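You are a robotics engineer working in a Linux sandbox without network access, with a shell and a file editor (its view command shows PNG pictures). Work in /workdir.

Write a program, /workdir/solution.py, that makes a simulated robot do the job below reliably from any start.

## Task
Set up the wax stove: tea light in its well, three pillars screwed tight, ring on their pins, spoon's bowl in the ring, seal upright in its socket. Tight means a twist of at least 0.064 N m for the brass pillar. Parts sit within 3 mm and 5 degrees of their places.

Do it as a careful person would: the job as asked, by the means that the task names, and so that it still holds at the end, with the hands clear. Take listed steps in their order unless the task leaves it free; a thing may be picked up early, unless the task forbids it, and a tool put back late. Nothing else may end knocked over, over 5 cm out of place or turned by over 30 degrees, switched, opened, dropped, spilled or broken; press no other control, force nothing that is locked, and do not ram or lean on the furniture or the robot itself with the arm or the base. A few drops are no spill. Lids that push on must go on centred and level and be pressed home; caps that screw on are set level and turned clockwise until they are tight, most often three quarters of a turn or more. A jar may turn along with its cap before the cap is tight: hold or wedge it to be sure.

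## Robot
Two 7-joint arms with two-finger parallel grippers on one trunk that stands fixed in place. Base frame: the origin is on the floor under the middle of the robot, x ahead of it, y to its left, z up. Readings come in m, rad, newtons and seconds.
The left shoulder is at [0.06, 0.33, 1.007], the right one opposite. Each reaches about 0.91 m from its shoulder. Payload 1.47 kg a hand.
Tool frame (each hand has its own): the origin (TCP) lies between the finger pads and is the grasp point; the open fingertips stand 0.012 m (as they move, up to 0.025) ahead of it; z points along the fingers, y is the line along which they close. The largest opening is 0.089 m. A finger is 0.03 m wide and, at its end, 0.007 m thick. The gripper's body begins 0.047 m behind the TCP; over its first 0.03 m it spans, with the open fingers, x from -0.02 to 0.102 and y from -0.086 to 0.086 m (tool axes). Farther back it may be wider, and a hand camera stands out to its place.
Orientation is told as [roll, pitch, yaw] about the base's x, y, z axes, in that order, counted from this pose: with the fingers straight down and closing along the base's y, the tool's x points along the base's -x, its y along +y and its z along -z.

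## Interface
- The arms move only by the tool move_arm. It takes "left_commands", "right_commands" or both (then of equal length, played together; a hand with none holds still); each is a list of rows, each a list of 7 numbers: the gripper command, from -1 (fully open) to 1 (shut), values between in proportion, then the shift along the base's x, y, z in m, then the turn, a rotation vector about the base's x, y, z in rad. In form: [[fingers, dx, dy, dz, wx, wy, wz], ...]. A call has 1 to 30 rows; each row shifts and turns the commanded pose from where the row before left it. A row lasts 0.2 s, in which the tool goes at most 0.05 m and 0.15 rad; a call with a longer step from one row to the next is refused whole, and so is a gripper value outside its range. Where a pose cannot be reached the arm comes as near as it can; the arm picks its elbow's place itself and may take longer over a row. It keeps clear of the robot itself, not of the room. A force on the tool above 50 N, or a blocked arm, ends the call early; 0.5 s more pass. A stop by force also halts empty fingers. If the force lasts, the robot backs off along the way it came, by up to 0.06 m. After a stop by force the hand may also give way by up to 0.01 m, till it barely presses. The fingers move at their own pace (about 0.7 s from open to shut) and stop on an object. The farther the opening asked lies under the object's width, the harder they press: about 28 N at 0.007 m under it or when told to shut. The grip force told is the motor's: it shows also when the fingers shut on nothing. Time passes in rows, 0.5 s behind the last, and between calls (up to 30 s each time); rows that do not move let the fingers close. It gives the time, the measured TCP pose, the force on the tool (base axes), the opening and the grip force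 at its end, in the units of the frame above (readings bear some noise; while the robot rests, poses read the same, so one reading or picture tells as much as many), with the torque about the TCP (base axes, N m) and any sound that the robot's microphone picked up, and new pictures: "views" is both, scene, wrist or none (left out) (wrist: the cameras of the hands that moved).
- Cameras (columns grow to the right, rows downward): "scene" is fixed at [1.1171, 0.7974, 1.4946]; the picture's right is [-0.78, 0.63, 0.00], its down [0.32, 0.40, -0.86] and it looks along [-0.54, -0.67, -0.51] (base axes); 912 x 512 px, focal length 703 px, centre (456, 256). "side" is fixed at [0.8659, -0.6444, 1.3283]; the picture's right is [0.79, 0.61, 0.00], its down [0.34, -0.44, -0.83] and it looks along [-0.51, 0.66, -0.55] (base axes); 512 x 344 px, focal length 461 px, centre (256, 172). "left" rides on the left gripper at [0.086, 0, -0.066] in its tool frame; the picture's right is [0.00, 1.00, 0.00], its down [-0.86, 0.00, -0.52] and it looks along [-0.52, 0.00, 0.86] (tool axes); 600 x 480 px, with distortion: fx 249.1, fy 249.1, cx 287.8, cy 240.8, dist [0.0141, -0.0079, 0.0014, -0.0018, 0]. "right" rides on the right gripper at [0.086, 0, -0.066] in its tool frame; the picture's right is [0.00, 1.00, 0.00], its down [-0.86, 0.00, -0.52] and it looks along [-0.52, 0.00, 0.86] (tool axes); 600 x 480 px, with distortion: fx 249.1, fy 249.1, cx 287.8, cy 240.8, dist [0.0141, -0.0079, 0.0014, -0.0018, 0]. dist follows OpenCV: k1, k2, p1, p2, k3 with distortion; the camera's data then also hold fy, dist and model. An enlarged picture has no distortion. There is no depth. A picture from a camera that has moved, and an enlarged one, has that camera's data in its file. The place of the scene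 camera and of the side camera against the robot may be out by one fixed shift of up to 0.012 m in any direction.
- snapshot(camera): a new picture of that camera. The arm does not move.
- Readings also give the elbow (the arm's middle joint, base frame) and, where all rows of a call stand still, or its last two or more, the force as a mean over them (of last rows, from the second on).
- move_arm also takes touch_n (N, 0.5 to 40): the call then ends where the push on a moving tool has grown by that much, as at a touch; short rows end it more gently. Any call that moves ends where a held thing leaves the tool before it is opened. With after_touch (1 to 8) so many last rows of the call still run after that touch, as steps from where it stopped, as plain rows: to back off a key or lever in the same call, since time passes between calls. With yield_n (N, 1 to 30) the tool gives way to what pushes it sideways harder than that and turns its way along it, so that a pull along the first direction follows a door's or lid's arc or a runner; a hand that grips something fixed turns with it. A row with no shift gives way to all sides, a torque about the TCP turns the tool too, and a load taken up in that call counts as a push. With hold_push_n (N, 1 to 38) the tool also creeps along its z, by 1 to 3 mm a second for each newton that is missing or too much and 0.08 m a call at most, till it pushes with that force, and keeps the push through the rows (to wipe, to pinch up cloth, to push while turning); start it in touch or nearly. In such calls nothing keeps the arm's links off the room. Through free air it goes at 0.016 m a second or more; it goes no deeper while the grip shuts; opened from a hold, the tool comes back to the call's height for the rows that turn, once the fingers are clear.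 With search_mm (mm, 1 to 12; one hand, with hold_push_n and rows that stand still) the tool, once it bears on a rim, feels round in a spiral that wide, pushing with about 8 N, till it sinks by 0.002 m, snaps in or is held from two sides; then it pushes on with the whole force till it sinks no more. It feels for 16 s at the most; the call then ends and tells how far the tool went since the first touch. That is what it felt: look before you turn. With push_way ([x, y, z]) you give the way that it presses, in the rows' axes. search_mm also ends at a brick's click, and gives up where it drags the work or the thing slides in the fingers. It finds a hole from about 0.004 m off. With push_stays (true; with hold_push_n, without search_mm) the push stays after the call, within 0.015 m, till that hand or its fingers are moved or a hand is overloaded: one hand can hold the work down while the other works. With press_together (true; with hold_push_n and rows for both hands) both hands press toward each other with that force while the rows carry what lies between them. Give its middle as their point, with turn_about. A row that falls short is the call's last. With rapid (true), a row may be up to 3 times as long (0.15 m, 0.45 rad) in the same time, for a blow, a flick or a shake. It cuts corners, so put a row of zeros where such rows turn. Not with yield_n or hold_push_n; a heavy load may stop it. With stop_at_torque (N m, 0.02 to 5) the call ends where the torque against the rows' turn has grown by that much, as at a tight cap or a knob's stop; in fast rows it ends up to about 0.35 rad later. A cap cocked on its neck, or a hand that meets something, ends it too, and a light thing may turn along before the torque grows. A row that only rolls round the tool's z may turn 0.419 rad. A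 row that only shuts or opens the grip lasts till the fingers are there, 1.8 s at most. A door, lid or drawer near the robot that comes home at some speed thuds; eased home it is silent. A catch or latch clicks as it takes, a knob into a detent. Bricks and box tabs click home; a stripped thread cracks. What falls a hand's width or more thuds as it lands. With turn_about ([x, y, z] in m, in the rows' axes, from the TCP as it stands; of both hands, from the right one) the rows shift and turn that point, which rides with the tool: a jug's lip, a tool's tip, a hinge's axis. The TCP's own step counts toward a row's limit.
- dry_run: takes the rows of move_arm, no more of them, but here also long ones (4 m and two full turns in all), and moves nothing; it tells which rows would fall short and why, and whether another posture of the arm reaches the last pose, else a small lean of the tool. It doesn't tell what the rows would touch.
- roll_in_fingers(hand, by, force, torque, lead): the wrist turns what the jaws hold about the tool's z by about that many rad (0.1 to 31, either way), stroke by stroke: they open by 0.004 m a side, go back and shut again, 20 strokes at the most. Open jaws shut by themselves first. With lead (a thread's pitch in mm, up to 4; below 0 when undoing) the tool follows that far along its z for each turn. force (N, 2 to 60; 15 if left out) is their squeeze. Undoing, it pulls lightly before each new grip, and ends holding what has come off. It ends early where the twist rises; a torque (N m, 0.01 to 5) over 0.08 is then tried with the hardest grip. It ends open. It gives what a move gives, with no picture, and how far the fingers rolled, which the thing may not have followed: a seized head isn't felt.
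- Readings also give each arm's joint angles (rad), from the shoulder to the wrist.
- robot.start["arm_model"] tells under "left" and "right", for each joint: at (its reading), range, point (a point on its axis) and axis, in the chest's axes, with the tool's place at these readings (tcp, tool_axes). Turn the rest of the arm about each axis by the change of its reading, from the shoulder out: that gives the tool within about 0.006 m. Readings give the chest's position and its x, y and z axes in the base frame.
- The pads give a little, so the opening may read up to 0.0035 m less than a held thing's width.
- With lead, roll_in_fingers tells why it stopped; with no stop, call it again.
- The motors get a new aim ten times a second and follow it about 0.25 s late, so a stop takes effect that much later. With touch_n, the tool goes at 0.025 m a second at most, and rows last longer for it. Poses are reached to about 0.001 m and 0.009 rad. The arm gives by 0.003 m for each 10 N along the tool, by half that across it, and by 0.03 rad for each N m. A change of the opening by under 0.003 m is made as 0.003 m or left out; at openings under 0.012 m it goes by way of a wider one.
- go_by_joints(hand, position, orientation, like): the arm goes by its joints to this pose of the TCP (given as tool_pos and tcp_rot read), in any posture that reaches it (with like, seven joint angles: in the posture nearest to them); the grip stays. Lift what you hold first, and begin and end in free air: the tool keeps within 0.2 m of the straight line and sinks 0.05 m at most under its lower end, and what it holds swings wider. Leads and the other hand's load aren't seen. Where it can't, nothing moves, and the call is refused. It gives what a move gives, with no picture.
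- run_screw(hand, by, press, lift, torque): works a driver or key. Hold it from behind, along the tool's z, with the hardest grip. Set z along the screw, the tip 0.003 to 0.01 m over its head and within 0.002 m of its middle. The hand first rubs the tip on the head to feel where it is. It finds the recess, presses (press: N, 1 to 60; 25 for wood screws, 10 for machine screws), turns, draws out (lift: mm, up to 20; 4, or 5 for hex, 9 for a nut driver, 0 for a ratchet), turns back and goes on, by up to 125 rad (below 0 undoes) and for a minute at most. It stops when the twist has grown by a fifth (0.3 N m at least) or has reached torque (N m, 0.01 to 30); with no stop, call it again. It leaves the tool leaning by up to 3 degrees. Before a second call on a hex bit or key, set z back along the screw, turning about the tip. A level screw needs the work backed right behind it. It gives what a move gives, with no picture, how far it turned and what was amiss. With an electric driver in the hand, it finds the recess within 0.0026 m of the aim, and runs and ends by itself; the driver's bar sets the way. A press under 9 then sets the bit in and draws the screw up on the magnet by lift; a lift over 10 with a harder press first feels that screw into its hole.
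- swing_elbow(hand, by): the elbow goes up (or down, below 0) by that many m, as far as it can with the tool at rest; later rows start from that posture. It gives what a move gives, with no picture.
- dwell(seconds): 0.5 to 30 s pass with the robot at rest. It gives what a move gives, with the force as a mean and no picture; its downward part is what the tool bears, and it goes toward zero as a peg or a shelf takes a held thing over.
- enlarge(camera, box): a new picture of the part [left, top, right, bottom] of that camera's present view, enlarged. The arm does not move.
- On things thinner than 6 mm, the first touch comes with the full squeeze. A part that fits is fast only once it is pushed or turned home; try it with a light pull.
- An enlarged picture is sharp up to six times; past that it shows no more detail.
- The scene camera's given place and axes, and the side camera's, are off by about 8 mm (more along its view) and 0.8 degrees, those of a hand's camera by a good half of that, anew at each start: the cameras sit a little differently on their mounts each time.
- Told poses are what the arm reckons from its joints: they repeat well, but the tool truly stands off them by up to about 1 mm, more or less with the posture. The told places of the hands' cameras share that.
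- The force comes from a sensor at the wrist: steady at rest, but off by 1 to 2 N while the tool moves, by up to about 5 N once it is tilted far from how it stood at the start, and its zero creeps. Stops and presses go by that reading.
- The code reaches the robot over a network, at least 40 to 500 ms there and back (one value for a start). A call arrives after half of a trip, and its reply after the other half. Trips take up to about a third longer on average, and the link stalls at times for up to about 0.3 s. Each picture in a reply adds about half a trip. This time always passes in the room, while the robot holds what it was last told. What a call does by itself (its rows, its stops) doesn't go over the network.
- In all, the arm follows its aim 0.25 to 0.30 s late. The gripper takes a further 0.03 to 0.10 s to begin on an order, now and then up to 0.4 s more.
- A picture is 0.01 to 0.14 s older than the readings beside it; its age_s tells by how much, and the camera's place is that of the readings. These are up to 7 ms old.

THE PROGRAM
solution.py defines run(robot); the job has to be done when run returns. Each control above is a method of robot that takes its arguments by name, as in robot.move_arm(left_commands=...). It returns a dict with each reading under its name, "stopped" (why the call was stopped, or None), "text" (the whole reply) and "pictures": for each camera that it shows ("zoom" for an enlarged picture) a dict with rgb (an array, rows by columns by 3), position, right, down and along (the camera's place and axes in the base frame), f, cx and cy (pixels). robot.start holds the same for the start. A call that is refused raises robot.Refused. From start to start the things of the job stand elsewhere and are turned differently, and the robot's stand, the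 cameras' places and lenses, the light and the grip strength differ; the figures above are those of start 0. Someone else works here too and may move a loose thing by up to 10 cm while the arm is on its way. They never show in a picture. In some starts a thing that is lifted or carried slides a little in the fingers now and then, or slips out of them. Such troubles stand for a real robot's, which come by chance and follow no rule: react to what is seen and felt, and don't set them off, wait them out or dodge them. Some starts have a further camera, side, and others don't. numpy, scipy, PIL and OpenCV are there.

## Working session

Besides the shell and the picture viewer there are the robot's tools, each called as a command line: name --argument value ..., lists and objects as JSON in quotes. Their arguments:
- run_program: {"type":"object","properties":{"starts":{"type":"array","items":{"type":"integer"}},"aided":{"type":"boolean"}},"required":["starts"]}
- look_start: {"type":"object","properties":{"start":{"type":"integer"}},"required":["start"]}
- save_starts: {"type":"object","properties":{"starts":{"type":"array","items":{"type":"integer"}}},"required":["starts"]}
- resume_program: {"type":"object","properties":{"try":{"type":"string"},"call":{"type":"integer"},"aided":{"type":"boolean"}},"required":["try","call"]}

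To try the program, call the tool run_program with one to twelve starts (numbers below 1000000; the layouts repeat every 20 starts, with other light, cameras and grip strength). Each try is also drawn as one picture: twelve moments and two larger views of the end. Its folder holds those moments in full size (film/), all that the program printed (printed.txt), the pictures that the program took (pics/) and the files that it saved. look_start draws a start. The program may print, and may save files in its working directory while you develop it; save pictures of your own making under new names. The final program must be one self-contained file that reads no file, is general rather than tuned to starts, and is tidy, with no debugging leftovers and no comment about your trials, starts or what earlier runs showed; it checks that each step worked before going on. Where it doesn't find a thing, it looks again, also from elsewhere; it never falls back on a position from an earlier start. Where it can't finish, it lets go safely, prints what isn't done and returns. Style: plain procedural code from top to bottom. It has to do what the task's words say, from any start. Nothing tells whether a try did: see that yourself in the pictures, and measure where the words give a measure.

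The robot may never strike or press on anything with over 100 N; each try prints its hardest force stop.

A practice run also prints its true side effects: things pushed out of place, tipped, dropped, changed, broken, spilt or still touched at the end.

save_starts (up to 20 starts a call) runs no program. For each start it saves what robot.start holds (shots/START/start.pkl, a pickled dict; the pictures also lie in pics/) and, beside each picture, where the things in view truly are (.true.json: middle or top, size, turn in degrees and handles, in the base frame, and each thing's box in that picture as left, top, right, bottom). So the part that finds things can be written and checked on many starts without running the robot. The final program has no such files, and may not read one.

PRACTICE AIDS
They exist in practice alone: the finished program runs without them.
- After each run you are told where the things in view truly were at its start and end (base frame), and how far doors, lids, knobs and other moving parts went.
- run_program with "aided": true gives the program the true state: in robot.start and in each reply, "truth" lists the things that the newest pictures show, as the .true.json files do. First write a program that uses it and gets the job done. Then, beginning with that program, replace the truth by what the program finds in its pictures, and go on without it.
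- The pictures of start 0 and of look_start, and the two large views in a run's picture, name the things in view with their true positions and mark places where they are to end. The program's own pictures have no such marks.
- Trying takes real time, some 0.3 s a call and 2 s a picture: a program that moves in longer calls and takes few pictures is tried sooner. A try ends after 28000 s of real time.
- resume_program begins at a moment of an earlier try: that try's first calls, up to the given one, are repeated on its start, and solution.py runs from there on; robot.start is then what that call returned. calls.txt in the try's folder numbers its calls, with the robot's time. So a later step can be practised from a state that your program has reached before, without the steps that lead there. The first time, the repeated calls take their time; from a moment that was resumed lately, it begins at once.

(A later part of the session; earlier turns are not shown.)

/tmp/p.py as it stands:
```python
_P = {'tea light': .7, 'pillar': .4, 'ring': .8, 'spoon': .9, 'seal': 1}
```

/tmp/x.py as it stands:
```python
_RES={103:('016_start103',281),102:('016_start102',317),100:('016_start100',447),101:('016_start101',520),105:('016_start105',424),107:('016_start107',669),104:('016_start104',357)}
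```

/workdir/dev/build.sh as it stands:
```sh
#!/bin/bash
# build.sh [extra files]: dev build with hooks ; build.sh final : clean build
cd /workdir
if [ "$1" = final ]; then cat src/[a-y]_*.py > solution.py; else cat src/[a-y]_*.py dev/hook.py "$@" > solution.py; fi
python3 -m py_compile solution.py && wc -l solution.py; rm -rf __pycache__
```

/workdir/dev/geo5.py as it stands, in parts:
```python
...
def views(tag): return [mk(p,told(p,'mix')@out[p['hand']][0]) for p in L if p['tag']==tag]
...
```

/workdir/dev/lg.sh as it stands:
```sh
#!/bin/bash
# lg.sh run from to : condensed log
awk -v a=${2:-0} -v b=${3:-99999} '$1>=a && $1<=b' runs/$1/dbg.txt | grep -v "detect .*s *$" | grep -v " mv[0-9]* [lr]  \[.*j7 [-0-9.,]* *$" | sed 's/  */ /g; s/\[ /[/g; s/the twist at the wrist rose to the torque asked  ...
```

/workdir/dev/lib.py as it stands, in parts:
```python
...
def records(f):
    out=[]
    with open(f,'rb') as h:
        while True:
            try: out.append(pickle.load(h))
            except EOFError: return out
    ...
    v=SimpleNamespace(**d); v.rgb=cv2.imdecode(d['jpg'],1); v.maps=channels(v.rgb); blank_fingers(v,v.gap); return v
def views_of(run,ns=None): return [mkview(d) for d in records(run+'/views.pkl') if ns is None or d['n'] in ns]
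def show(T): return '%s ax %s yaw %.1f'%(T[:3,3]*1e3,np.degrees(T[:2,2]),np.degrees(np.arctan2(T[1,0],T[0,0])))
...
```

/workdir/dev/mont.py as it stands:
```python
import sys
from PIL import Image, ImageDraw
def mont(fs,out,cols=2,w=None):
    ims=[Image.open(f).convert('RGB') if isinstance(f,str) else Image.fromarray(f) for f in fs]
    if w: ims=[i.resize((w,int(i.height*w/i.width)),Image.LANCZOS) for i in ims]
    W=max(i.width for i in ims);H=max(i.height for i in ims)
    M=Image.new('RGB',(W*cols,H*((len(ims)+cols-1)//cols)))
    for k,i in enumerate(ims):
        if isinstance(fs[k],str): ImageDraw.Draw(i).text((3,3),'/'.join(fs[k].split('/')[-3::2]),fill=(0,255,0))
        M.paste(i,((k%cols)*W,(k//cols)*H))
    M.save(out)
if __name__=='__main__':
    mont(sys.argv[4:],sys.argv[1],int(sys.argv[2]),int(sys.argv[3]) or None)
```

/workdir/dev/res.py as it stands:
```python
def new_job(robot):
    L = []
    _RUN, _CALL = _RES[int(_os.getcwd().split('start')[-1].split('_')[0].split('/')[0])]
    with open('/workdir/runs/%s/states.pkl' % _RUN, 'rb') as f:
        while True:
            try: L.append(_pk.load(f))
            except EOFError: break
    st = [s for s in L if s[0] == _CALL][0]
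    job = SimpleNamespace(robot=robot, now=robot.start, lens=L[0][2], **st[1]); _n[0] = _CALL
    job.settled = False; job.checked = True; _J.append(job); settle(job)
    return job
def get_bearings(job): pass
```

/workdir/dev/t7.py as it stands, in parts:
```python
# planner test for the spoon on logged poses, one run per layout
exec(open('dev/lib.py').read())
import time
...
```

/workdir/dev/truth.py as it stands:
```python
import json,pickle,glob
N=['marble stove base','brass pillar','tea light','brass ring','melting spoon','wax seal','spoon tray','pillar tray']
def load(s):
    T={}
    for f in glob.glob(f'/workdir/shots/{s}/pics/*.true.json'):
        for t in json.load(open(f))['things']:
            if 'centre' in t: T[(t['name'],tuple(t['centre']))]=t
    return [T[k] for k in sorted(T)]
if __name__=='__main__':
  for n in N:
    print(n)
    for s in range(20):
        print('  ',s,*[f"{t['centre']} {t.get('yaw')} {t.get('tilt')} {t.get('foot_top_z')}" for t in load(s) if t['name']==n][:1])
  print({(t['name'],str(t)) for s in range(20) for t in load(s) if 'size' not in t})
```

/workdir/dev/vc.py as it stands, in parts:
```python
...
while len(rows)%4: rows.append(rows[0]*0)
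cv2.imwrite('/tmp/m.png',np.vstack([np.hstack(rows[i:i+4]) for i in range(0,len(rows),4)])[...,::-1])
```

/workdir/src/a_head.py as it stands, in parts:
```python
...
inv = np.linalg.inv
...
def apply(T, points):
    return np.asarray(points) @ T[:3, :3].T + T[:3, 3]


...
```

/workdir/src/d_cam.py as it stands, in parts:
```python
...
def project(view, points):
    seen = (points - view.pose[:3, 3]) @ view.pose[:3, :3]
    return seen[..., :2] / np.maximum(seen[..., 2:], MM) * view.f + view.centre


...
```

```bash
cd /workdir && for r in 021_start100 022_start101; do dev/lg.sh $r 0 9999 210 | grep -v "fit base\|fit tea\|fit ring\|fit spoon"; done
```

```text
1074.7 BRING seal after call 448
1085.6 detect seal [452, 455] 3.3s r0.49 [561.6 -267.5 780.5] [-78.6 -11.3] yaw 44.5 ERR [-0.6 -0.8 -0.3] t91
1098.4 detect seal [458, 461] 2.4s r0.47 [562.1 -267.2 780.9] [-78.3 -11.6] yaw 86.7 ERR [-0.1 -0.6 -0.1] t91
1104.9 PLAN seal left 1.0s cost 16.5 open 27 held [-20.9 -0.2 37.4] [65.6 0.4] yaw 41.2 seat [58. 0. -10.] ax [0. 0.] yaw 70.0 lean 0.51 tw 1.17 st 0.595 lean 1.14 tw 1.46 st 0.602
1112.5 fit seal [467] [560.9 -268.1 779.4] [-79. -11.] yaw 92.1 q 0.88 moved [-1.1 -0.9 -1.5] ERR [-1.3 -1.1 -1.4] t91
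1112.5 fit seal [458, 461, 467] [561.4 -268. 779. ] [-78.8 -11.1] yaw 93.5 q 0.57 moved [-0.7 -0.8 -1.9] ERR [-0.9 -1.1 -1.6] t91
1117.8 #468 mv9 l touch_n=3 [524.7 -263.3 822.2] F [0.1, 0.1, 0.4] gap 26.5 
1119.6 #469 mv2 l touch_n=3 [526. -268.7 803.8] F [0.4, 0.2, 0.8] gap 26.5 
1121.0 fit seal [471] [561. -267.8 779.8] [-78.9 -11. ] yaw 97.9 q 0.58 moved [-0.3 0.2 0.8] ERR [-1.2 -0.9 -0.5] t91
1121.0 fit seal [458, 461, 467, 471] [561.7 -267.8 779.6] [-78.7 -11.2] yaw 94.6 q 0.54 moved [0.4 0.2 0.6] ERR [-0.5 -1. -1. ] t91
1126.7 TRUE in hand seal [16.8 0.1 21.5] est [17.3 0. 21. ] tilt 91 z 0.792 call 474
1135.2 load [479] [-19.5 -0.1 38.6] [64.4 0.4] yaw 42.1 moved [1.3 0. -0.2] q 1.00 max 1.00 n 1 ERR [-0.8 0.2 1.8] t1
1141.6 #481 mv10 l touch_n=3 [573.5 14.4 824.2] F [-0.2, -0.2, -0.1] gap 13.7 
1143.0 load [483] [-19.7 -0.1 38.5] [64.7 0.4] yaw 42.3 moved [-0.2 -0. -0.1] q 1.00 max 1.00 n 1 ERR [-0.3 0.1 1.1] t1
1145.7 #485 mv1 l touch_n=3 [573.7 13.5 821.3] F [-0.2, -0.1, 0.3] gap 13.7 
1155.2 #491 mv10 l touch_n=3 [573.7 14.1 807.7] F [0.0, -0.6, 1.2] gap 13.7 row 9: TOUCH
1172.0 fit seal [498, 501] [558.6 -6.3 773.2] [-1. -1.6] yaw -147.5 q 0.72 moved [-0.1 0.8 1. ] ERR [-1.1 -0.5 0.1] t1
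1177.0 PRINT The wax stove is set up.
 996.6 BRING seal after call 521
1005.2 detect seal [525, 528] 2.3s r0.67 [636.7 -356.5 779.6] [-83.7 3. ] yaw 119.9 ERR [-1. -0.2 -0.4] t84
1014.9 detect seal [531, 534] 2.4s r0.64 [636.7 -356.6 779.9] [-83.8 2.9] yaw 170.6 ERR [-1.1 -0.5 -0.1] t84
1014.9 PLAN seal right 0.7s cost 1.1 open 38 held [22.2 -0. 76.6] [-27.3 0. ] yaw -179.3 seat [58. 0. -10.] ax [0. 0.] yaw 170.0 lean 1.00 tw 3.15 st 0.286 lean 0.48 tw 4.47 st 0.620
1023.3 fit seal [539] [636.9 -356.4 779.8] [-84. 3.] yaw 163.9 q 0.85 moved [0.2 0.2 -0.2] ERR [-0.9 -0.2 -0.4] t84
1023.3 fit seal [531, 534, 539] [636.7 -356.5 780. ] [-83.4 3.1] yaw -176.1 q 0.81 moved [-0. 0.1 0.1] ERR [-1. -0.3 0.3] t84
1027.0 #540 mv8 r touch_n=3 [561.1 -352.5 823. ] F [-0.5, 0.1, 0.2] gap 37.6 
1028.5 #541 mv2 r touch_n=3 [559.8 -352.6 802.6] F [-0.9, 0.1, 0.1] gap 37.6 
1035.4 fit seal [549] [636.8 -356.3 780. ] [-84. 3.] yaw -176.9 q 0.86 moved [0.1 0.3 -0. ] ERR [-1. -0. -0.2] t84
1035.4 fit seal [531, 534, 539, 549] [636.6 -356.4 780.2] [-83.3 3.1] yaw 176.0 q 0.82 moved [-0.1 0.1 0.2] ERR [-1.1 -0.2 0.5] t84
1039.3 TRUE in hand seal [3.2 0.6 40.7] est [3.1 -0.1 39.6] tilt 84 z 0.799 call 552
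1046.8 load [557] [21.4 -0.7 77.9] [-26. 0.5] yaw -179.9 moved [-0.7 -0.5 0.9] q 0.70 max 0.70 n 27 ERR [0.5 -0.5 0.3] t1
1052.4 #559 mv11 r touch_n=3 [675.3 -103.3 869.2] F [-0.6, 0.6, -1.2] gap 22.4 
1053.5 load [561] [21.6 -0.7 77.6] [-26.2 0.5] yaw -179.9 moved [0.2 -0. -0.3] q 0.84 max 0.85 n 9 ERR [0.9 -0.5 1.2] t1
1054.8 #563 mv1 r touch_n=3 [674.7 -104. 864.2] F [-0.3, 0.8, -0.9] gap 22.4 
1064.1 #571 mv10 r touch_n=3 [674.8 -103.4 851.6] F [-0.5, 0.7, 0.5] gap 22.4 row 10: TOUCH
1078.8 fit seal [578, 581] [666.9 -91. 772.4] [-0.2 0.3] yaw 123.1 q 0.70 moved [0.4 -0.2 1.1] ERR [0.8 0.2 1.4] t0
1082.2 PRINT The wax stove is set up.
```

```bash
cd /workdir && echo "_RES={58:('015_start58',250),103:('016_start103',281),102:('016_start102',317),100:('016_start100',447),101:('016_start101',520),105:('016_start105',424),107:('016_start107',669),104:('016_start104',357)}" > /tmp/x.py; dev/build.sh dev/res.py /tmp/x.py
```

```text
1568 solution.py
```

resume_program --try "016_start105" --call 424 --aided true

```text
start 105: the program ran to its end; ended at 983 s after 50 calls; force stops 0; side effects: none; picture: runs/023_start105/film.png
truly, at the start (base frame, m): marble stove base middle [0.576, 0.025, 0.774], turned -15.0 degrees; tea light middle [0.689, 0.284, 0.768], turned 172.0 degrees; brass ring middle [0.583, -0.155, 0.783], turned -80.0 degrees; melting spoon middle [0.528, -0.331, 0.776], turned -89.0 degrees; wax seal middle [0.6, -0.344, 0.801], turned -151.0 degrees; brass pillar middle [0.599, 0.289, 0.796], turned -82.0 degrees; brass pillar middle [0.607, 0.234, 0.796], turned -82.0 degrees; brass pillar middle [0.614, 0.18, 0.796], turned -82.0 degrees; spoon tray middle [0.563, -0.199, 0.772], turned -80.0 degrees; brush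 cap middle [0.75, -0.307, 0.768], turned 10.0 degrees; pillar tray middle [0.572, 0.23, 0.767], turned -82.0 degrees; mixing saucer middle [0.775, -0.44, 0.768], turned -90.0 degrees
truly, at the end (base frame, m): marble stove base middle [0.575, 0.026, 0.774], turned -15.0 degrees; tea light middle [0.534, 0.037, 0.784], turned 177.0 degrees; brass ring middle [0.534, 0.037, 0.835], turned -15.0 degrees; melting spoon middle [0.493, 0.042, 0.837], turned 174.0 degrees; wax seal middle [0.631, 0.01, 0.813], turned 162.0 degrees; brass pillar middle [0.542, 0.065, 0.81], turned -118.0 degrees; brass pillar middle [0.555, 0.016, 0.81], turned -39.0 degrees; brass pillar middle [0.506, 0.029, 0.81], turned -37.0 degrees; pillar tray middle [0.571, 0.229, 0.767], turned -82.0 degrees; spoon tray middle [0.563, -0.199, 0.772], turned -80.0 degrees
truly, parts that move: heat tool switch slides from 0 (shut) to 12 (open) mm: 0 at the start, 0 to 0 on the way, 0 at the end
The wax stove is set up.
```

resume_program --try "016_start107" --call 669 --aided true

```text
start 107: the program ran to its end; ended at 1400 s after 70 calls; force stops 0; side effects: none; picture: runs/024_start107/film.png
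truly, at the start (base frame, m): marble stove base middle [0.585, 0.052, 0.774], turned 129.0 degrees; tea light middle [0.558, 0.371, 0.775], turned 144.0 degrees; brass ring middle [0.618, -0.145, 0.783], turned -90.0 degrees; melting spoon middle [0.491, -0.21, 0.767], turned 94.0 degrees; wax seal middle [0.689, -0.193, 0.801], turned 57.0 degrees; brass pillar middle [0.612, 0.366, 0.796], turned -88.0 degrees; brass pillar middle [0.615, 0.311, 0.796], turned -88.0 degrees; brass pillar middle [0.617, 0.256, 0.796], turned -88.0 degrees; spoon tray middle [0.59, -0.185, 0.772], turned -90.0 degrees; brush cap middle [0.75, -0.257, 0.768], turned 10.0 degrees
truly, at the end (base frame, m): marble stove base middle [0.585, 0.052, 0.774], turned 129.0 degrees; tea light middle [0.611, 0.02, 0.784], turned 76.0 degrees; brass ring middle [0.611, 0.02, 0.835], turned 128.0 degrees; melting spoon middle [0.632, -0.017, 0.837], turned -61.0 degrees; wax seal middle [0.548, 0.098, 0.813], turned -165.0 degrees; brass pillar middle [0.607, 0.048, 0.81], turned -42.0 degrees; brass pillar middle [0.638, 0.009, 0.81], turned -38.0 degrees; brass pillar middle [0.589, 0.001, 0.81], turned -39.0 degrees; pillar tray middle [0.58, 0.31, 0.767], turned -88.0 degrees
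The wax stove is set up.
```

resume_program --try "015_start58" --call 250 --aided true

```text
start 58: the program ran to its end; ended at 932 s after 152 calls; force stops 0; side effects: none; picture: runs/025_start58/film.png
truly, at the start (base frame, m): marble stove base middle [0.564, -0.068, 0.774], turned 24.0 degrees; tea light middle [0.571, 0.287, 0.767], turned 156.0 degrees; brass ring middle [0.617, -0.272, 0.783], turned -89.0 degrees; melting spoon middle [0.5, -0.387, 0.767], turned -78.0 degrees; wax seal middle [0.626, -0.367, 0.809], turned -89.0 degrees; brass pillar middle [0.629, 0.205, 0.796], turned -111.0 degrees; brass pillar middle [0.609, 0.153, 0.796], turned -111.0 degrees; brass pillar middle [0.59, 0.102, 0.796], turned -111.0 degrees; pillar tray middle [0.577, 0.166, 0.767], turned -111.0 degrees; spoon tray middle [0.59, -0.313, 0.772], turned -89.0 degrees
truly, at the end (base frame, m): marble stove base middle [0.564, -0.067, 0.774], turned 24.0 degrees; tea light middle [0.525, -0.085, 0.784], turned 52.0 degrees; brass ring middle [0.526, -0.085, 0.835], turned -96.0 degrees; melting spoon middle [0.487, -0.102, 0.837], turned -156.0 degrees; wax seal middle [0.617, -0.044, 0.813], turned -65.0 degrees; brass pillar middle [0.508, -0.108, 0.81], turned 145.0 degrees; brass pillar middle [0.554, -0.088, 0.81], turned -147.0 degrees; brass pillar middle [0.514, -0.058, 0.81], turned -66.0 degrees; spoon tray middle [0.59, -0.313, 0.772], turned -89.0 degrees
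The wax stove is set up.
```

```bash
cd /workdir && cp -r src dev/src_v4; grep -h "TRUE\|PRINT\|search_mm\|PLAN" runs/025_start58/dbg.txt runs/024_start107/dbg.txt runs/023_start105/dbg.txt | cut -c1-200; dev/build.sh dev/drop.py /tmp/p.py
```

```text
 718.8 PLAN ring right 0.3s cost 2.9 open 89 held [-0.   0.  13.7] ax [ 0. -0.] yaw -71.3 seat [-42.    0.   50.5] ax [0. 0.] yaw 120.0 lean 0.01 tw 1.85 st 0.485 lean 0.00 tw 2.36 st 0.458
 739.0       TRUE in hand ring [-0.2  0.2 10. ] est [-0.4 -0.  10.2] tilt 0 z 0.798 call 277
 791.4 PLAN spoon right 1.1s cost 2.9 open 26 held [91.9  0.7 15. ] ax [ -5.4 -12.3] yaw 180.0 seat [-42.    0.   57.5] ax [0. 0.] yaw 180.0 lean 0.00 tw 1.13 st 0.387 lean 0.23 tw 3.20 st 0.397
 817.1       TRUE in hand spoon [49.8  1.8 21. ] est [49.6  1.  21.5] tilt 14 z 0.782 call 326
 822.0       TRUE in hand spoon [49.9 -0.1 21.5] est [49.6  1.  21.5] tilt 5 z 0.885 call 328
 842.0       TRUE in hand spoon [49.4 -0.3 19.1] est [49.6  0.5 22.3] tilt 3 z 0.837 call 344
 866.4 PLAN seal right 0.3s cost 0.1 open 38 held [ 0.   0.  77.9] ax [-0. -0.] yaw 0.3 seat [ 58.   0. -10.] ax [0. 0.] yaw 0.0 lean 0.00 tw 3.08 st 0.499 lean 0.00 tw 3.19 st 0.556
 894.2       TRUE in hand seal [ 0.1 -0.9 36.8] est [ 0.2 -0.1 35.8] tilt 0 z 0.825 call 379
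 932.1 PRINT The wax stove is set up.
1335.8 PLAN seal right 0.7s cost 0.3 open 38 held [-50.6   0.   48.4] ax [62.5 -0. ] yaw -1.1 seat [ 58.   0. -10.] ax [0. 0.] yaw -100.0 lean 0.45 tw 4.27 st 0.642 lean 1.09 tw 3.37 st 0.394
1359.3       TRUE in hand seal [-13.2   0.3  30.4] est [-12.7  -0.1  29.2] tilt 88 z 0.788 call 711
1399.5 PRINT The wax stove is set up.
 920.0 PLAN seal right 0.7s cost 1.3 open 38 held [46.9  0.  57.6] ax [-56.3  -0. ] yaw 178.2 seat [ 58.   0. -10.] ax [0. 0.] yaw 130.0 lean 0.60 tw 3.14 st 0.258 lean 0.98 tw 4.80 st 0.601
 940.3       TRUE in hand seal [13.1 -0.1 35.2] est [12.   0.  34.2] tilt 91 z 0.786 call 450
 983.4 PRINT The wax stove is set up.
1588 solution.py
```

run_program --starts '[108,109,110,111,112,113,118,119]' --aided true

```text
start 108: the program ran to its end; ended at 1045 s after 535 calls; force stops 0; side effects: none; picture: runs/026_start108/film.png
truly, at the start (base frame, m): marble stove base middle [0.633, 0.015, 0.776], turned 178.0 degrees; tea light middle [0.505, 0.237, 0.775], turned 157.0 degrees; brass ring middle [0.572, -0.162, 0.783], turned -91.0 degrees; melting spoon middle [0.57, -0.283, 0.779], turned -145.0 degrees; wax seal middle [0.419, -0.173, 0.801], turned 134.0 degrees; brass pillar middle [0.599, 0.319, 0.796], turned -91.0 degrees; brass pillar middle [0.598, 0.264, 0.796], turned -91.0 degrees; brass pillar middle [0.597, 0.209, 0.796], turned -91.0 degrees; pillar tray middle [0.563, 0.265, 0.767], turned -91.0 degrees; spoon tray middle [0.543, -0.201, 0.772], turned -91.0 degrees; brush cap middle [0.7, -0.257, 0.768], turned 10.0 degrees; lemon pencil middle [0.788, 0.264, 0.769], turned -119.0 degrees; water brush middle [0.762, -0.028, 0.769], turned -119.0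 degrees; yellow pencil middle [0.795, 0.259, 0.769], turned -119.0 degrees; orange pencil middle [0.802, 0.255, 0.769], turned -119.0 degrees
truly, at the end (base frame, m): marble stove base middle [0.632, 0.015, 0.776], turned 178.0 degrees; tea light middle [0.675, 0.014, 0.787], turned -165.0 degrees; brass ring middle [0.674, 0.015, 0.837], turned 178.0 degrees; melting spoon middle [0.675, 0.057, 0.84], turned 87.0 degrees; wax seal middle [0.574, 0.017, 0.814], turned 134.0 degrees; brass pillar middle [0.699, 0.028, 0.813], turned -107.0 degrees; brass pillar middle [0.673, -0.015, 0.812], turned -43.0 degrees; brass pillar middle [0.649, 0.029, 0.812], turned -48.0 degrees; pillar tray middle [0.562, 0.265, 0.767], turned -91.0 degrees; spoon tray middle [0.543, -0.201, 0.772], turned -91.0 degrees
Setback: the tea light left the fingers
Setback: the tea light is not where it was seen
Setback: the pillar left the fingers
Setback: the pillar left the fingers
Setback: the ring left the fingers
Setback: the spoon left the fingers
Setback: the seal left the fingers
The wax stove is set up.

start 109: the program ran to its end; ended at 1089 s after 452 calls; force stops 0; side effects: none; picture: runs/026_start109/film.png
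truly, at the start (base frame, m): marble stove base middle [0.613, -0.022, 0.776], turned -95.0 degrees; tea light middle [0.481, 0.248, 0.775], turned -55.0 degrees; brass ring middle [0.538, -0.198, 0.783], turned -86.0 degrees; melting spoon middle [0.464, -0.23, 0.784], turned -86.0 degrees; wax seal middle [0.634, -0.202, 0.801], turned -119.0 degrees; brass pillar middle [0.529, 0.315, 0.796], turned -64.0 degrees; brass pillar middle [0.553, 0.265, 0.796], turned -64.0 degrees; brass pillar middle [0.577, 0.216, 0.796], turned -64.0 degrees; spoon tray middle [0.513, -0.239, 0.772], turned -86.0 degrees; pillar tray middle [0.522, 0.25, 0.767], turned -64.0 degrees; brush cap middle [0.7, -0.307, 0.768], turned 10.0 degrees
truly, at the end (base frame, m): marble stove base middle [0.612, -0.022, 0.776], turned -95.0 degrees; tea light middle [0.616, 0.02, 0.786], turned -75.0 degrees; brass ring middle [0.538, -0.198, 0.783], turned -86.0 degrees; melting spoon middle [0.464, -0.23, 0.784], turned -86.0 degrees; wax seal middle [0.634, -0.202, 0.801], turned -119.0 degrees; brass pillar middle [0.52, -0.003, 0.766], turned -79.0 degrees; brass pillar middle [0.643, 0.017, 0.812], turned -30.0 degrees; brass pillar middle [0.602, 0.046, 0.811], turned -31.0 degrees; spoon tray middle [0.513, -0.239, 0.772], turned -86.0 degrees; pillar tray middle [0.522, 0.25, 0.767], turned -64.0 degrees; water brush middle [0.762, -0.078, 0.769], turned -128.0 degrees; lemon pencil middle [0.788, 0.214, 0.769], turned -119.0 degrees; yellow pencil middle [0.795, 0.209, 0.769], turned -119.0 degrees; orange pencil middle [0.802, 0.205, 0.769], turned -119.0 degrees; brush cap middle [0.7, -0.307, 0.768], turned 10.0 degrees; scarlet pencil middle [0.809, 0.201, 0.769], turned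 -119.0 degrees
Setback: the tea light left the fingers
Setback: the pillar left the fingers
Setback: no good way was found to take the pillar as it lay
Setback: no good way was found to take the pillar as it lay
Setback: no good way was found to take the pillar as it lay
Setback: no good way was found to take the pillar as it lay
Setback: no good way was found to take the pillar as it lay
Setback: no good way was found to take the pillar as it lay
Setback: no good way was found to take the pillar as it lay
Setback: no good way was found to take the pillar as it lay
Setback: no good way was found to take the pillar as it lay
Stopped: one step failed too often. Not done: pillar, ring, spoon, seal

start 110: the program ran to its end; ended at 1326 s after 708 calls; force stops 0; side effects: none; picture: runs/026_start110/film.png
truly, at the start (base frame, m): marble stove base middle [0.481, 0.08, 0.774], turned -154.0 degrees; tea light middle [0.482, 0.38, 0.775], turned 52.0 degrees; brass ring middle [0.54, -0.076, 0.783], turned -89.0 degrees; melting spoon middle [0.464, -0.104, 0.784], turned -89.0 degrees; wax seal middle [0.478, -0.245, 0.801], turned 166.0 degrees; brass pillar middle [0.536, 0.4, 0.796], turned -96.0 degrees; brass pillar middle [0.53, 0.345, 0.796], turned -96.0 degrees; brass pillar middle [0.525, 0.291, 0.796], turned -96.0 degrees; pillar tray middle [0.495, 0.349, 0.767], turned -96.0 degrees; spoon tray middle [0.513, -0.116, 0.772], turned -89.0 degrees; lemon pencil middle [0.738, 0.314, 0.769], turned -119.0 degrees; brush cap middle [0.65, -0.207, 0.768], turned 10.0 degrees; yellow pencil middle [0.745, 0.31, 0.769], turned -119.0 degrees
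truly, at the end (base frame, m): marble stove base middle [0.481, 0.081, 0.774], turned -153.0 degrees; tea light middle [0.518, 0.1, 0.784], turned 46.0 degrees; brass ring middle [0.567, 0.037, 0.776], turned -16.0 degrees; melting spoon middle [0.544, 0.05, 0.788], turned -14.0 degrees; wax seal middle [0.478, -0.245, 0.801], turned 166.0 degrees; brass pillar middle [0.531, 0.074, 0.81], turned 16.0 degrees; brass pillar middle [0.534, 0.124, 0.81], turned 175.0 degrees; brass pillar middle [0.489, 0.102, 0.81], turned -15.0 degrees; spoon tray middle [0.513, -0.116, 0.772], turned -89.0 degrees; water brush middle [0.712, 0.023, 0.769], turned -89.0 degrees; brush cap middle [0.65, -0.207, 0.768], turned 10.0 degrees; pillar tray middle [0.496, 0.349, 0.767], turned -96.0 degrees; scrap paper middle [0.791, -0.142, 0.763], its own corners [[0.69, -0.062, 0.763], [0.677, -0.202, 0.763], [0.893, -0.221, 0.763], [0.905, -0.082, 0.763]], 100% lying open; craft mat middle [0.839, 0.088, 0.761], turned -90.0 degrees; birthday card middle [0.85, 0.035, 0.763], its own corners [[0.731, 0.084, 0.763], [0.757, -0.054, 0.763], [0.969, -0.014, 0.763], [0.943, 0.123, 0.763]], 100% lying open; lemon pencil middle [0.738, 0.314, 0.769], turned -119.0 degrees
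Setback: the pillar left the fingers
Setback: the pillar left the fingers
Setback: the pillar left the fingers
Setback: the ring left the fingers
Setback: the spoon left the fingers
Setback: the spoon did not go down into its place
Setback: the fingers met something beside the spoon
Setback: no good way was found to take the spoon as it lay
Setback: the fingers met something beside the spoon
Setback: no good way was found to take the spoon as it lay
Setback: the fingers met something beside the spoon
Setback: no good way was found to take the spoon as it lay
Setback: the fingers met something beside the spoon
Setback: no good way was found to take the spoon as it lay
Stopped: one step failed too often. Not done: spoon, seal

start 111: the program ran to its end; ended at 1282 s after 618 calls; force stops 0; side effects: none; picture: runs/026_start111/film.png
truly, at the start (base frame, m): marble stove base middle [0.622, -0.039, 0.774], turned -14.0 degrees; tea light middle [0.692, 0.125, 0.768], turned 39.0 degrees; brass ring middle [0.66, -0.192, 0.783], turned -89.0 degrees; melting spoon middle [0.608, -0.28, 0.78], turned 12.0 degrees; wax seal middle [0.637, -0.345, 0.801], turned -166.0 degrees; brass pillar middle [0.673, 0.331, 0.796], turned -88.0 degrees; brass pillar middle [0.675, 0.276, 0.796], turned -88.0 degrees; brass pillar middle [0.676, 0.221, 0.796], turned -88.0 degrees; spoon tray middle [0.633, -0.233, 0.772], turned -89.0 degrees; chipboard gift tag middle [0.81, 0.635, 0.761], turned -82.0 degrees
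truly, at the end (base frame, m): marble stove base middle [0.622, -0.039, 0.774], turned -14.0 degrees; tea light middle [0.582, -0.028, 0.784], turned 135.0 degrees; brass ring middle [0.582, -0.029, 0.835], turned 106.0 degrees; melting spoon middle [0.54, -0.022, 0.837], turned 172.0 degrees; wax seal middle [0.678, -0.054, 0.813], turned -141.0 degrees; brass pillar middle [0.603, -0.049, 0.81], turned -152.0 degrees; brass pillar middle [0.589, 0.0, 0.81], turned 67.0 degrees; brass pillar middle [0.554, -0.036, 0.81], turned -140.0 degrees
Setback: the pillar left the fingers
Setback: the pillar left the fingers
Setback: the pillar left the fingers
Setback: the ring left the fingers
Setback: the spoon left the fingers
Setback: the fingers met something beside the spoon
Setback: the seal left the fingers
The wax stove is set up.

start 112: the program ran to its end; ended at 475 s after 239 calls; force stops 0; side effects: none; picture: runs/026_start112/film.png
truly, at the start (base frame, m): marble stove base middle [0.504, 0.04, 0.774], turned -73.0 degrees; tea light middle [0.508, 0.34, 0.775], turned 82.0 degrees; brass ring middle [0.527, -0.149, 0.783], turned -85.0 degrees; melting spoon middle [0.476, -0.277, 0.777], turned -48.0 degrees; wax seal middle [0.622, -0.141, 0.801], turned 123.0 degrees; brass pillar middle [0.574, 0.327, 0.796], turned -106.0 degrees; brass pillar middle [0.559, 0.274, 0.796], turned -106.0 degrees; brass pillar middle [0.544, 0.221, 0.796], turned -106.0 degrees; pillar tray middle [0.525, 0.283, 0.767], turned -106.0 degrees; spoon tray middle [0.502, -0.191, 0.772], turned -85.0 degrees
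truly, at the end (base frame, m): marble stove base middle [0.504, 0.04, 0.774], turned -73.0 degrees; tea light middle [0.483, 0.155, 0.778], turned -92.0 degrees; brass ring middle [0.527, -0.149, 0.783], turned -85.0 degrees; melting spoon middle [0.476, -0.277, 0.777], turned -48.0 degrees; wax seal middle [0.622, -0.141, 0.801], turned 123.0 degrees; brass pillar middle [0.574, 0.327, 0.796], turned -106.0 degrees; brass pillar middle [0.559, 0.274, 0.796], turned -106.0 degrees; brass pillar middle [0.544, 0.221, 0.796], turned -106.0 degrees; spoon tray middle [0.502, -0.191, 0.772], turned -85.0 degrees; brush cap middle [0.7, -0.257, 0.768], turned 10.0 degrees; mixing saucer middle [0.725, -0.39, 0.768], turned -90.0 degrees; sponge middle [0.71, -0.52, 0.776]; scrap paper middle [0.841, -0.192, 0.763], its own corners [[0.74, -0.113, 0.763], [0.727, -0.252, 0.763], [0.942, -0.271, 0.763], [0.955, -0.132, 0.763]], 100% lying open; water brush middle [0.762, -0.028, 0.769], turned -89.0 degrees; pillar tray middle [0.525, 0.283, 0.767], turned -106.0 degrees
truly, parts that move: heat tool switch slides from 0 (shut) to 12 (open) mm: 0 at the start, 0 to 0 on the way, 0 at the end
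Setback: the tea light left the fingers
Stopped: the tea light is nowhere to be seen. Not done: tea light, pillar, ring, spoon, seal

start 113: the program ran to its end; ended at 1233 s after 610 calls; force stops 0; side effects: none; picture: runs/026_start113/film.png
truly, at the start (base frame, m): marble stove base middle [0.466, -0.102, 0.774], turned -165.0 degrees; tea light middle [0.41, 0.162, 0.775], turned 58.0 degrees; brass ring middle [0.517, -0.29, 0.783], turned -97.0 degrees; melting spoon middle [0.399, -0.337, 0.774], turned 121.0 degrees; wax seal middle [0.484, -0.36, 0.809], turned -77.0 degrees; brass pillar middle [0.492, 0.252, 0.796], turned -84.0 degrees; brass pillar middle [0.498, 0.198, 0.796], turned -84.0 degrees; brass pillar middle [0.504, 0.143, 0.796], turned -84.0 degrees; spoon tray middle [0.485, -0.326, 0.772], turned -97.0 degrees; brush cap middle [0.65, -0.357, 0.768], turned 10.0 degrees; mixing saucer middle [0.675, -0.49, 0.768], turned -90.0 degrees; pillar tray middle [0.463, 0.194, 0.767], turned -84.0 degrees; sponge middle [0.66, -0.62, 0.776]; water brush middle [0.712, -0.127, 0.769], turned -89.0 degrees; scrap paper middle [0.791, -0.292, 0.763], its own corners [[0.69, -0.212, 0.763], [0.677, -0.352, 0.763], [0.893, -0.371, 0.763], [0.905, -0.232, 0.763]], 100% lying open; lemon pencil middle [0.738, 0.164, 0.769], turned -119.0 degrees
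truly, at the end (base frame, m): marble stove base middle [0.465, -0.102, 0.774], turned -165.0 degrees; tea light middle [0.505, -0.09, 0.784], turned -144.0 degrees; brass ring middle [0.505, -0.091, 0.835], turned -165.0 degrees; melting spoon middle [0.548, -0.094, 0.837], turned -4.0 degrees; wax seal middle [0.409, -0.117, 0.813], turned 45.0 degrees; brass pillar middle [0.526, -0.07, 0.81], turned -113.0 degrees; brass pillar middle [0.477, -0.083, 0.81], turned -120.0 degrees; brass pillar middle [0.513, -0.119, 0.81], turned -101.0 degrees; spoon tray middle [0.485, -0.326, 0.772], turned -97.0 degrees; pillar tray middle [0.463, 0.194, 0.767], turned -84.0 degrees; brush cap middle [0.65, -0.357, 0.768], turned 10.0 degrees
Setback: the pillar left the fingers
Setback: the pillar left the fingers
Setback: the ring left the fingers
Setback: the spoon left the fingers
Setback: the seal left the fingers
Setback: the seal is not where it was seen
The wax stove is set up.

start 118: the program ran to its end; ended at 1501 s after 779 calls; force stops 0; side effects: none; picture: runs/026_start118/film.png
truly, at the start (base frame, m): marble stove base middle [0.564, -0.068, 0.774], turned 24.0 degrees; tea light middle [0.571, 0.287, 0.767], turned 156.0 degrees; brass ring middle [0.617, -0.272, 0.783], turned -89.0 degrees; melting spoon middle [0.5, -0.387, 0.767], turned -78.0 degrees; wax seal middle [0.626, -0.367, 0.809], turned -89.0 degrees; brass pillar middle [0.629, 0.205, 0.796], turned -111.0 degrees; brass pillar middle [0.609, 0.153, 0.796], turned -111.0 degrees; brass pillar middle [0.59, 0.102, 0.796], turned -111.0 degrees; spoon tray middle [0.59, -0.313, 0.772], turned -89.0 degrees; pillar tray middle [0.577, 0.166, 0.767],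 turned -111.0 degrees
truly, at the end (base frame, m): marble stove base middle [0.56, -0.066, 0.774], turned 22.0 degrees; tea light middle [0.52, -0.081, 0.784], turned -149.0 degrees; brass ring middle [0.521, -0.082, 0.835], turned -98.0 degrees; melting spoon middle [0.481, -0.097, 0.837], turned -158.0 degrees; wax seal middle [0.613, -0.044, 0.813], turned 38.0 degrees; brass pillar middle [0.549, -0.086, 0.81], turned -123.0 degrees; brass pillar middle [0.503, -0.104, 0.81], turned 146.0 degrees; brass pillar middle [0.51, -0.055, 0.81], turned -161.0 degrees; spoon tray middle [0.59, -0.313, 0.772], turned -89.0 degrees
Setback: the pillar left the fingers
Setback: the pillar left the fingers
Setback: no good way was found to take the pillar as it lay
Setback: no good way was found to take the pillar as it lay
Setback: the pillar left the fingers
Setback: the ring left the fingers
Setback: the fingers met something beside the ring
Setback: the ring left the fingers
Setback: the fingers met something beside the ring
Setback: the fingers met something beside the ring
Setback: no good way was found to take the ring as it lay
Setback: the spoon left the fingers
Setback: the seal left the fingers
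The wax stove is set up.

start 119: the program ran to its end; ended at 1108 s after 463 calls; force stops 0; side effects: none; picture: runs/026_start119/film.png
truly, at the start (base frame, m): marble stove base middle [0.68, 0.043, 0.776], turned -7.0 degrees; tea light middle [0.603, 0.367, 0.775], turned 22.0 degrees; brass ring middle [0.651, -0.111, 0.783], turned -78.0 degrees; melting spoon middle [0.549, -0.247, 0.767], turned -84.0 degrees; wax seal middle [0.639, -0.184, 0.809], turned 162.0 degrees; brass pillar middle [0.678, 0.418, 0.796], turned -105.0 degrees; brass pillar middle [0.664, 0.365, 0.796], turned -105.0 degrees; brass pillar middle [0.649, 0.312, 0.796], turned -105.0 degrees; spoon tray middle [0.632, -0.156, 0.772], turned -78.0 degrees
truly, at the end (base frame, m): marble stove base middle [0.679, 0.044, 0.776], turned -8.0 degrees; tea light middle [0.637, 0.049, 0.785], turned 96.0 degrees; brass ring middle [0.633, 0.021, 0.82], turned -156.0 degrees; melting spoon middle [0.549, -0.247, 0.767], turned -84.0 degrees; wax seal middle [0.639, -0.184, 0.809], turned 162.0 degrees; brass pillar middle [0.659, 0.032, 0.811], turned 162.0 degrees; brass pillar middle [0.64, 0.078, 0.811], turned -91.0 degrees; brass pillar middle [0.61, 0.038, 0.81], turned -150.0 degrees; pillar tray middle [0.63, 0.374, 0.767], turned -105.0 degrees
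Setback: the tea light left the fingers
Setback: the pillar left the fingers
Setback: the pillar left the fingers
Setback: the ring left the fingers
Stopped: the ring is nowhere to be seen. Not done: ring, spoon, seal
```

```bash
cd /workdir; cat > /tmp/a.py <<'E'
exec(open('dev/lib.py').read())
ims=[]
def pick(r,name,k=-1,cnt=2):
    D=records(r+'/views.pkl'); best=[]
    for d in D[::-1][:40]:
        t=[t for t in d['truth'] if t['name']==name and 'centre' in t]
        if not t: continue
        t=min(t,key=lambda t:t['centre'][2]) if name=='brass pillar' else t[0]
        v=SimpleNamespace(**d); c=np.array(t['centre']); p=project(v,c[None])[0]; z=apply(inv(v.pose),c)[2]
        if 100<p[0]<500 and 80<p[1]<400: best.append((v.f/z,d['n'],d,p))
    for s,n,d,p in sorted(best,key=lambda b:-b[0])[:cnt]:
        im=cv2.imdecode(d['jpg'],1); k=450/(s*.2)
        im=cv2.warpAffine(im,np.array([[k,0,225-k*p[0]],[0,k,180-k*p[1]]]),(450,360),flags=cv2.INTER_CUBIC); cv2.putText(im,'%s %d'%(r[5:],n),(5,20),0,.6,(255,255,0),2); ims.append(im)
pick('runs/026_start109','brass pillar'); pick('runs/026_start110','melting spoon'); pick('runs/026_start112','tea light'); pick('runs/026_start119','brass ring')
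cv2.imwrite('/tmp/m.png',np.vstack([np.hstack(ims[i:i+4]) for i in range(0,len(ims),4)])[...,::-1])
E
python3 /tmp/a.py; dev/lg.sh 026_start109 560 760 200 | grep -v "fit base\|detect [^p]" | head -30; dev/lg.sh 026_start110 0 9999 200 | grep -A32 "DROP spoon" | grep -v "fit base\|detect seal"
```

```text
 569.7 fit pillar [242] [468.8 -1.3 764.9] [81.3 8.6] yaw 40.0 q 0.96 moved [-0.3 -1. -2.4] ERR [-0. -0. -0.4] t90
 569.7 fit pillar [235, 238, 242] [468.8 -1.5 765.4] [80.7 9.3] yaw 102.0 q 0.67 moved [-0.3 -1.2 -1.9] ERR [-0. 0.1 -0.7] t90
 576.3 #244 mv10 l touch_n=3 [498.8 -6.8 805.2] F [-0.3, 0.0, 0.8] gap 0.0 
 583.8 #250 mv8 l touch_n=3 [498.9 -5.4 796. ] F [-0.2, 0.0, 0.7] gap 0.0 row 7: TOUCH
 585.9 #251 mv7 l hold_push_n=4 [519.2 -10.6 795.8] F [-1.4, -0.1, 3.6] gap 0.0 
 585.9 PRINT Setback: no good way was found to take the pillar as it lay
 587.5 BRING pillar after call 252
 596.4 detect pillar [256, 259] 2.8s r0.64 [487. -5.3 764.2] [80.8 9.1] yaw -75.2 ERR [0.1 -0.8 -0.4] t90
 613.2 detect pillar [262, 265] 2.4s r0.65 [487.2 -5.1 764.8] [80.7 9.2] yaw -77.7 ERR [0.3 -0.5 0.1] t90
 613.2 FOUND pillar [([0.515, 0.0, 0.765], 90), ([0.643, 0.017, 0.812], 2), ([0.602, 0.046, 0.811], 2)]
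 626.4 fit pillar [268] [487.3 -5. 764.8] [80.8 9.2] yaw -81.1 q 0.98 moved [0.1 0.1 -0.1] ERR [0.4 -0.4 -0.3] t90
 626.4 fit pillar [262, 265, 268] [487.3 -5. 764.9] [80.8 9.2] yaw -79.7 q 0.86 moved [0.1 0. 0.1] ERR [0.4 -0.5 0. ] t90
 632.5 #270 mv9 l touch_n=3 [512.1 -11.8 802.9] F [-0.1, 0.4, 0.9] gap 0.0 
 635.7 #272 mv8 l touch_n=3 [512.4 -11.9 795.8] F [-0.6, 0.1, 1.1] gap 0.0 row 7: TOUCH
 637.9 #273 mv7 l hold_push_n=4 [512. -31.7 793.2] F [-0.3, 0.2, 0.7] gap 0.0 
 637.9 PRINT Setback: no good way was found to take the pillar as it lay
 639.6 BRING pillar after call 274
 652.3 detect pillar [278, 281] 2.9s r0.56 [486.8 -14.2 767. ] [77.2 11.3] yaw -45.5 ERR [0.5 2.4 4.9] t90
 669.0 detect pillar [284, 287] 2.8s r0.79 [486.5 -14. 767.5] [81.2 8.8] yaw 101.8 ERR [0.7 1.4 2.3] t90
 669.0 FOUND pillar [([0.514, -0.011, 0.765], 90), ([0.643, 0.017, 0.812], 2), ([0.602, 0.046, 0.811], 2)]
 687.2 fit pillar [291] [485.8 -15.5 765.1] [81.4 8.6] yaw 95.5 q 0.96 moved [-0.8 -1.5 -2.4] ERR [-0. -0.2 0.3] t90
 687.2 fit pillar [284, 287, 291] [485.4 -15.3 764.6] [81.2 8.8] yaw 100.0 q 0.89 moved [-1.2 -1.3 -2.9] ERR [-0.5 0.1 -0.5] t90
 693.1 #293 mv10 l touch_n=3 [517.8 -20.1 805.1] F [-0.4, 0.3, 1.0] gap 0.0 
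 698.5 #297 mv8 l touch_n=3 [516.9 -19.5 795.6] F [-0.1, 0.1, 1.4] gap 0.0 row 7: TOUCH
 700.7 #298 mv7 l hold_push_n=4 [521.9 -1. 796.2] F [-2.3, -0.3, 4.3] gap 0.0 
 700.7 PRINT Setback: no good way was found to take the pillar as it lay
 702.3 BRING pillar after call 299
 714.2 detect pillar [303, 306] 2.6s r0.72 [491.1 2.6 766.8] [81.1 8.7] yaw 87.6 ERR [0.3 0.9 1.6] t90
 735.6 detect pillar [309, 312] 2.6s r0.82 [491.5 3. 767.6] [81. 9.] yaw 39.8 ERR [0.7 1.5 1.8] t90
 735.6 FOUND pillar [([0.519, 0.006, 0.766], 90), ([0.643, 0.017, 0.812], 2), ([0.602, 0.046, 0.811], 2)]
 887.1 DROP spoon travel 0.75
 890.1 TRUE in hand spoon [29.7 -36.5 128.5] est [21.6 -0. 22.3] tilt 18 z 0.78 call 439
 891.2 PRINT Setback: the spoon left the fingers
 891.2 BRING spoon after call 440
 902.9 detect spoon [444, 447] 1.9s r0.83 [505.1 61.5 794.3] [18.3 -1.9] yaw -11.6 ERR [0.1 0.4 -0.8] t18
 914.4 detect spoon [450, 453] 2.2s r0.87 [504.9 61.6 794. ] [18.2 -1.9] yaw -11.6 ERR [-0.1 0.5 -1.1] t18
 914.4 FOUND spoon [([0.544, 0.053, 0.78], 18)]
 914.4 PLAN spoon left 3.0s cost 5.5 open 21 held [-88.3 0.1 -5. ] [18.2 -1.8] yaw -0.0 seat [-42. 0. 57.5] ax [0. 0.] yaw 170.1 lean 0.00 tw 3.43 st 0.528 lean 0.32 tw 3.79 st 0.456
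 925.1 fit spoon [458] [504.7 61.5 794. ] [18.6 -1.3] yaw -11.7 q 0.97 moved [-0.2 -0. -0. ] ERR [-0.4 0.4 -1.2] t18
 925.1 fit spoon [450, 453, 458] [504.9 61.5 794.1] [18.3 -1.6] yaw -11.6 q 0.96 moved [-0. -0.1 0.1] ERR [-0.1 0.4 -0.9] t18
 929.2 #459 mv8 l touch_n=3 [591.4 43.4 809.2] F [-0.3, 0.3, -0.5] gap 20.8 
 930.6 #460 mv3 l touch_n=3 [591. 43.6 789.4] F [0.0, 0.2, -0.7] gap 20.8 
 933.5 fit spoon [464] [504.8 61.7 794.1] [18. -3.1] yaw -11.8 q 0.76 moved [-0.1 0.2 -0. ] ERR [-0.2 0.5 -1. ] t18
 933.5 fit spoon [450, 453, 458, 464] [504.9 61.5 794.1] [18.2 -1.9] yaw -11.6 q 0.90 moved [-0. -0. 0.] ERR [-0.1 0.4 -0.9] t18
 937.4 TRUE in hand spoon [-49.5 1.4 9.5] est [-48.8 -0.2 9.9] tilt 18 z 0.795 call 467
 939.0 TRUE in hand spoon [-49.8 0.5 11.5] est [-48.8 -0.2 9.9] tilt 15 z 0.895 call 468
 942.0 load [471] [-89.7 0.2 -0.4] [15. -1.3] yaw 0.0 moved [-1.1 0.8 4.4] q 0.85 max 0.85 n 9 SLID ERR [1. 0. -0.9] t4
 945.4 load [476] [-89.8 0.2 -0.3] [14.8 -1. ] yaw -0.0 moved [-0. 0. 0.] q 0.88 max 0.88 n 9 ERR [0.5 0.5 -0.2] t1
 947.7 #478 mv3 l touch_n=3 [601.3 125.3 883.4] F [0.2, 0.0, -0.8] gap 12.4 
 948.8 load [480] [-89.8 0.3 -0.2] [14.7 -1.2] yaw -0.1 moved [-0. 0.1 0.1] q 0.91 max 0.91 n 9 ERR [0.8 0.1 -0.4] t1
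 950.1 #482 mv1 l touch_n=3 [602.5 125.6 879. ] F [-0.3, 0.2, -0.4] gap 12.4 
 956.0 #486 mv12 l touch_n=3 [601.7 125.4 857.8] F [0.0, -0.4, -0.6] gap 12.4 
 957.1 load [488] [-89.8 0.2 -0.2] [14.8 -1.2] yaw -0.1 moved [-0. -0. -0.1] q 0.91 max 0.91 n 2 ERR [0.3 0.8 -0.9] t1
 959.2 #490 mv2 l touch_n=3 [602.8 125.7 883.9] F [0.1, 0.1, -0.9] gap 12.4 
 960.3 load [492] [-89.8 0.3 -0.2] [14.6 -1.3] yaw -0.1 moved [0. 0. 0.1] q 0.91 max 0.91 n 9 ERR [1.1 0.9 -0.7] t1
 961.6 #494 mv1 l touch_n=3 [602.1 124.9 878.7] F [0.1, -0.2, -0.7] gap 12.4 
 971.3 #502 mv12 l touch_n=3 [602.1 125.6 857.5] F [0.1, -0.1, -0.9] gap 12.4 
 972.4 load [504] [-89.8 0.2 -0.1] [14.8 -1.3] yaw -0.1 moved [-0.1 -0. 0. ] q 0.91 max 0.91 n 2 ERR [0.7 0.1 -0.9] t1
```

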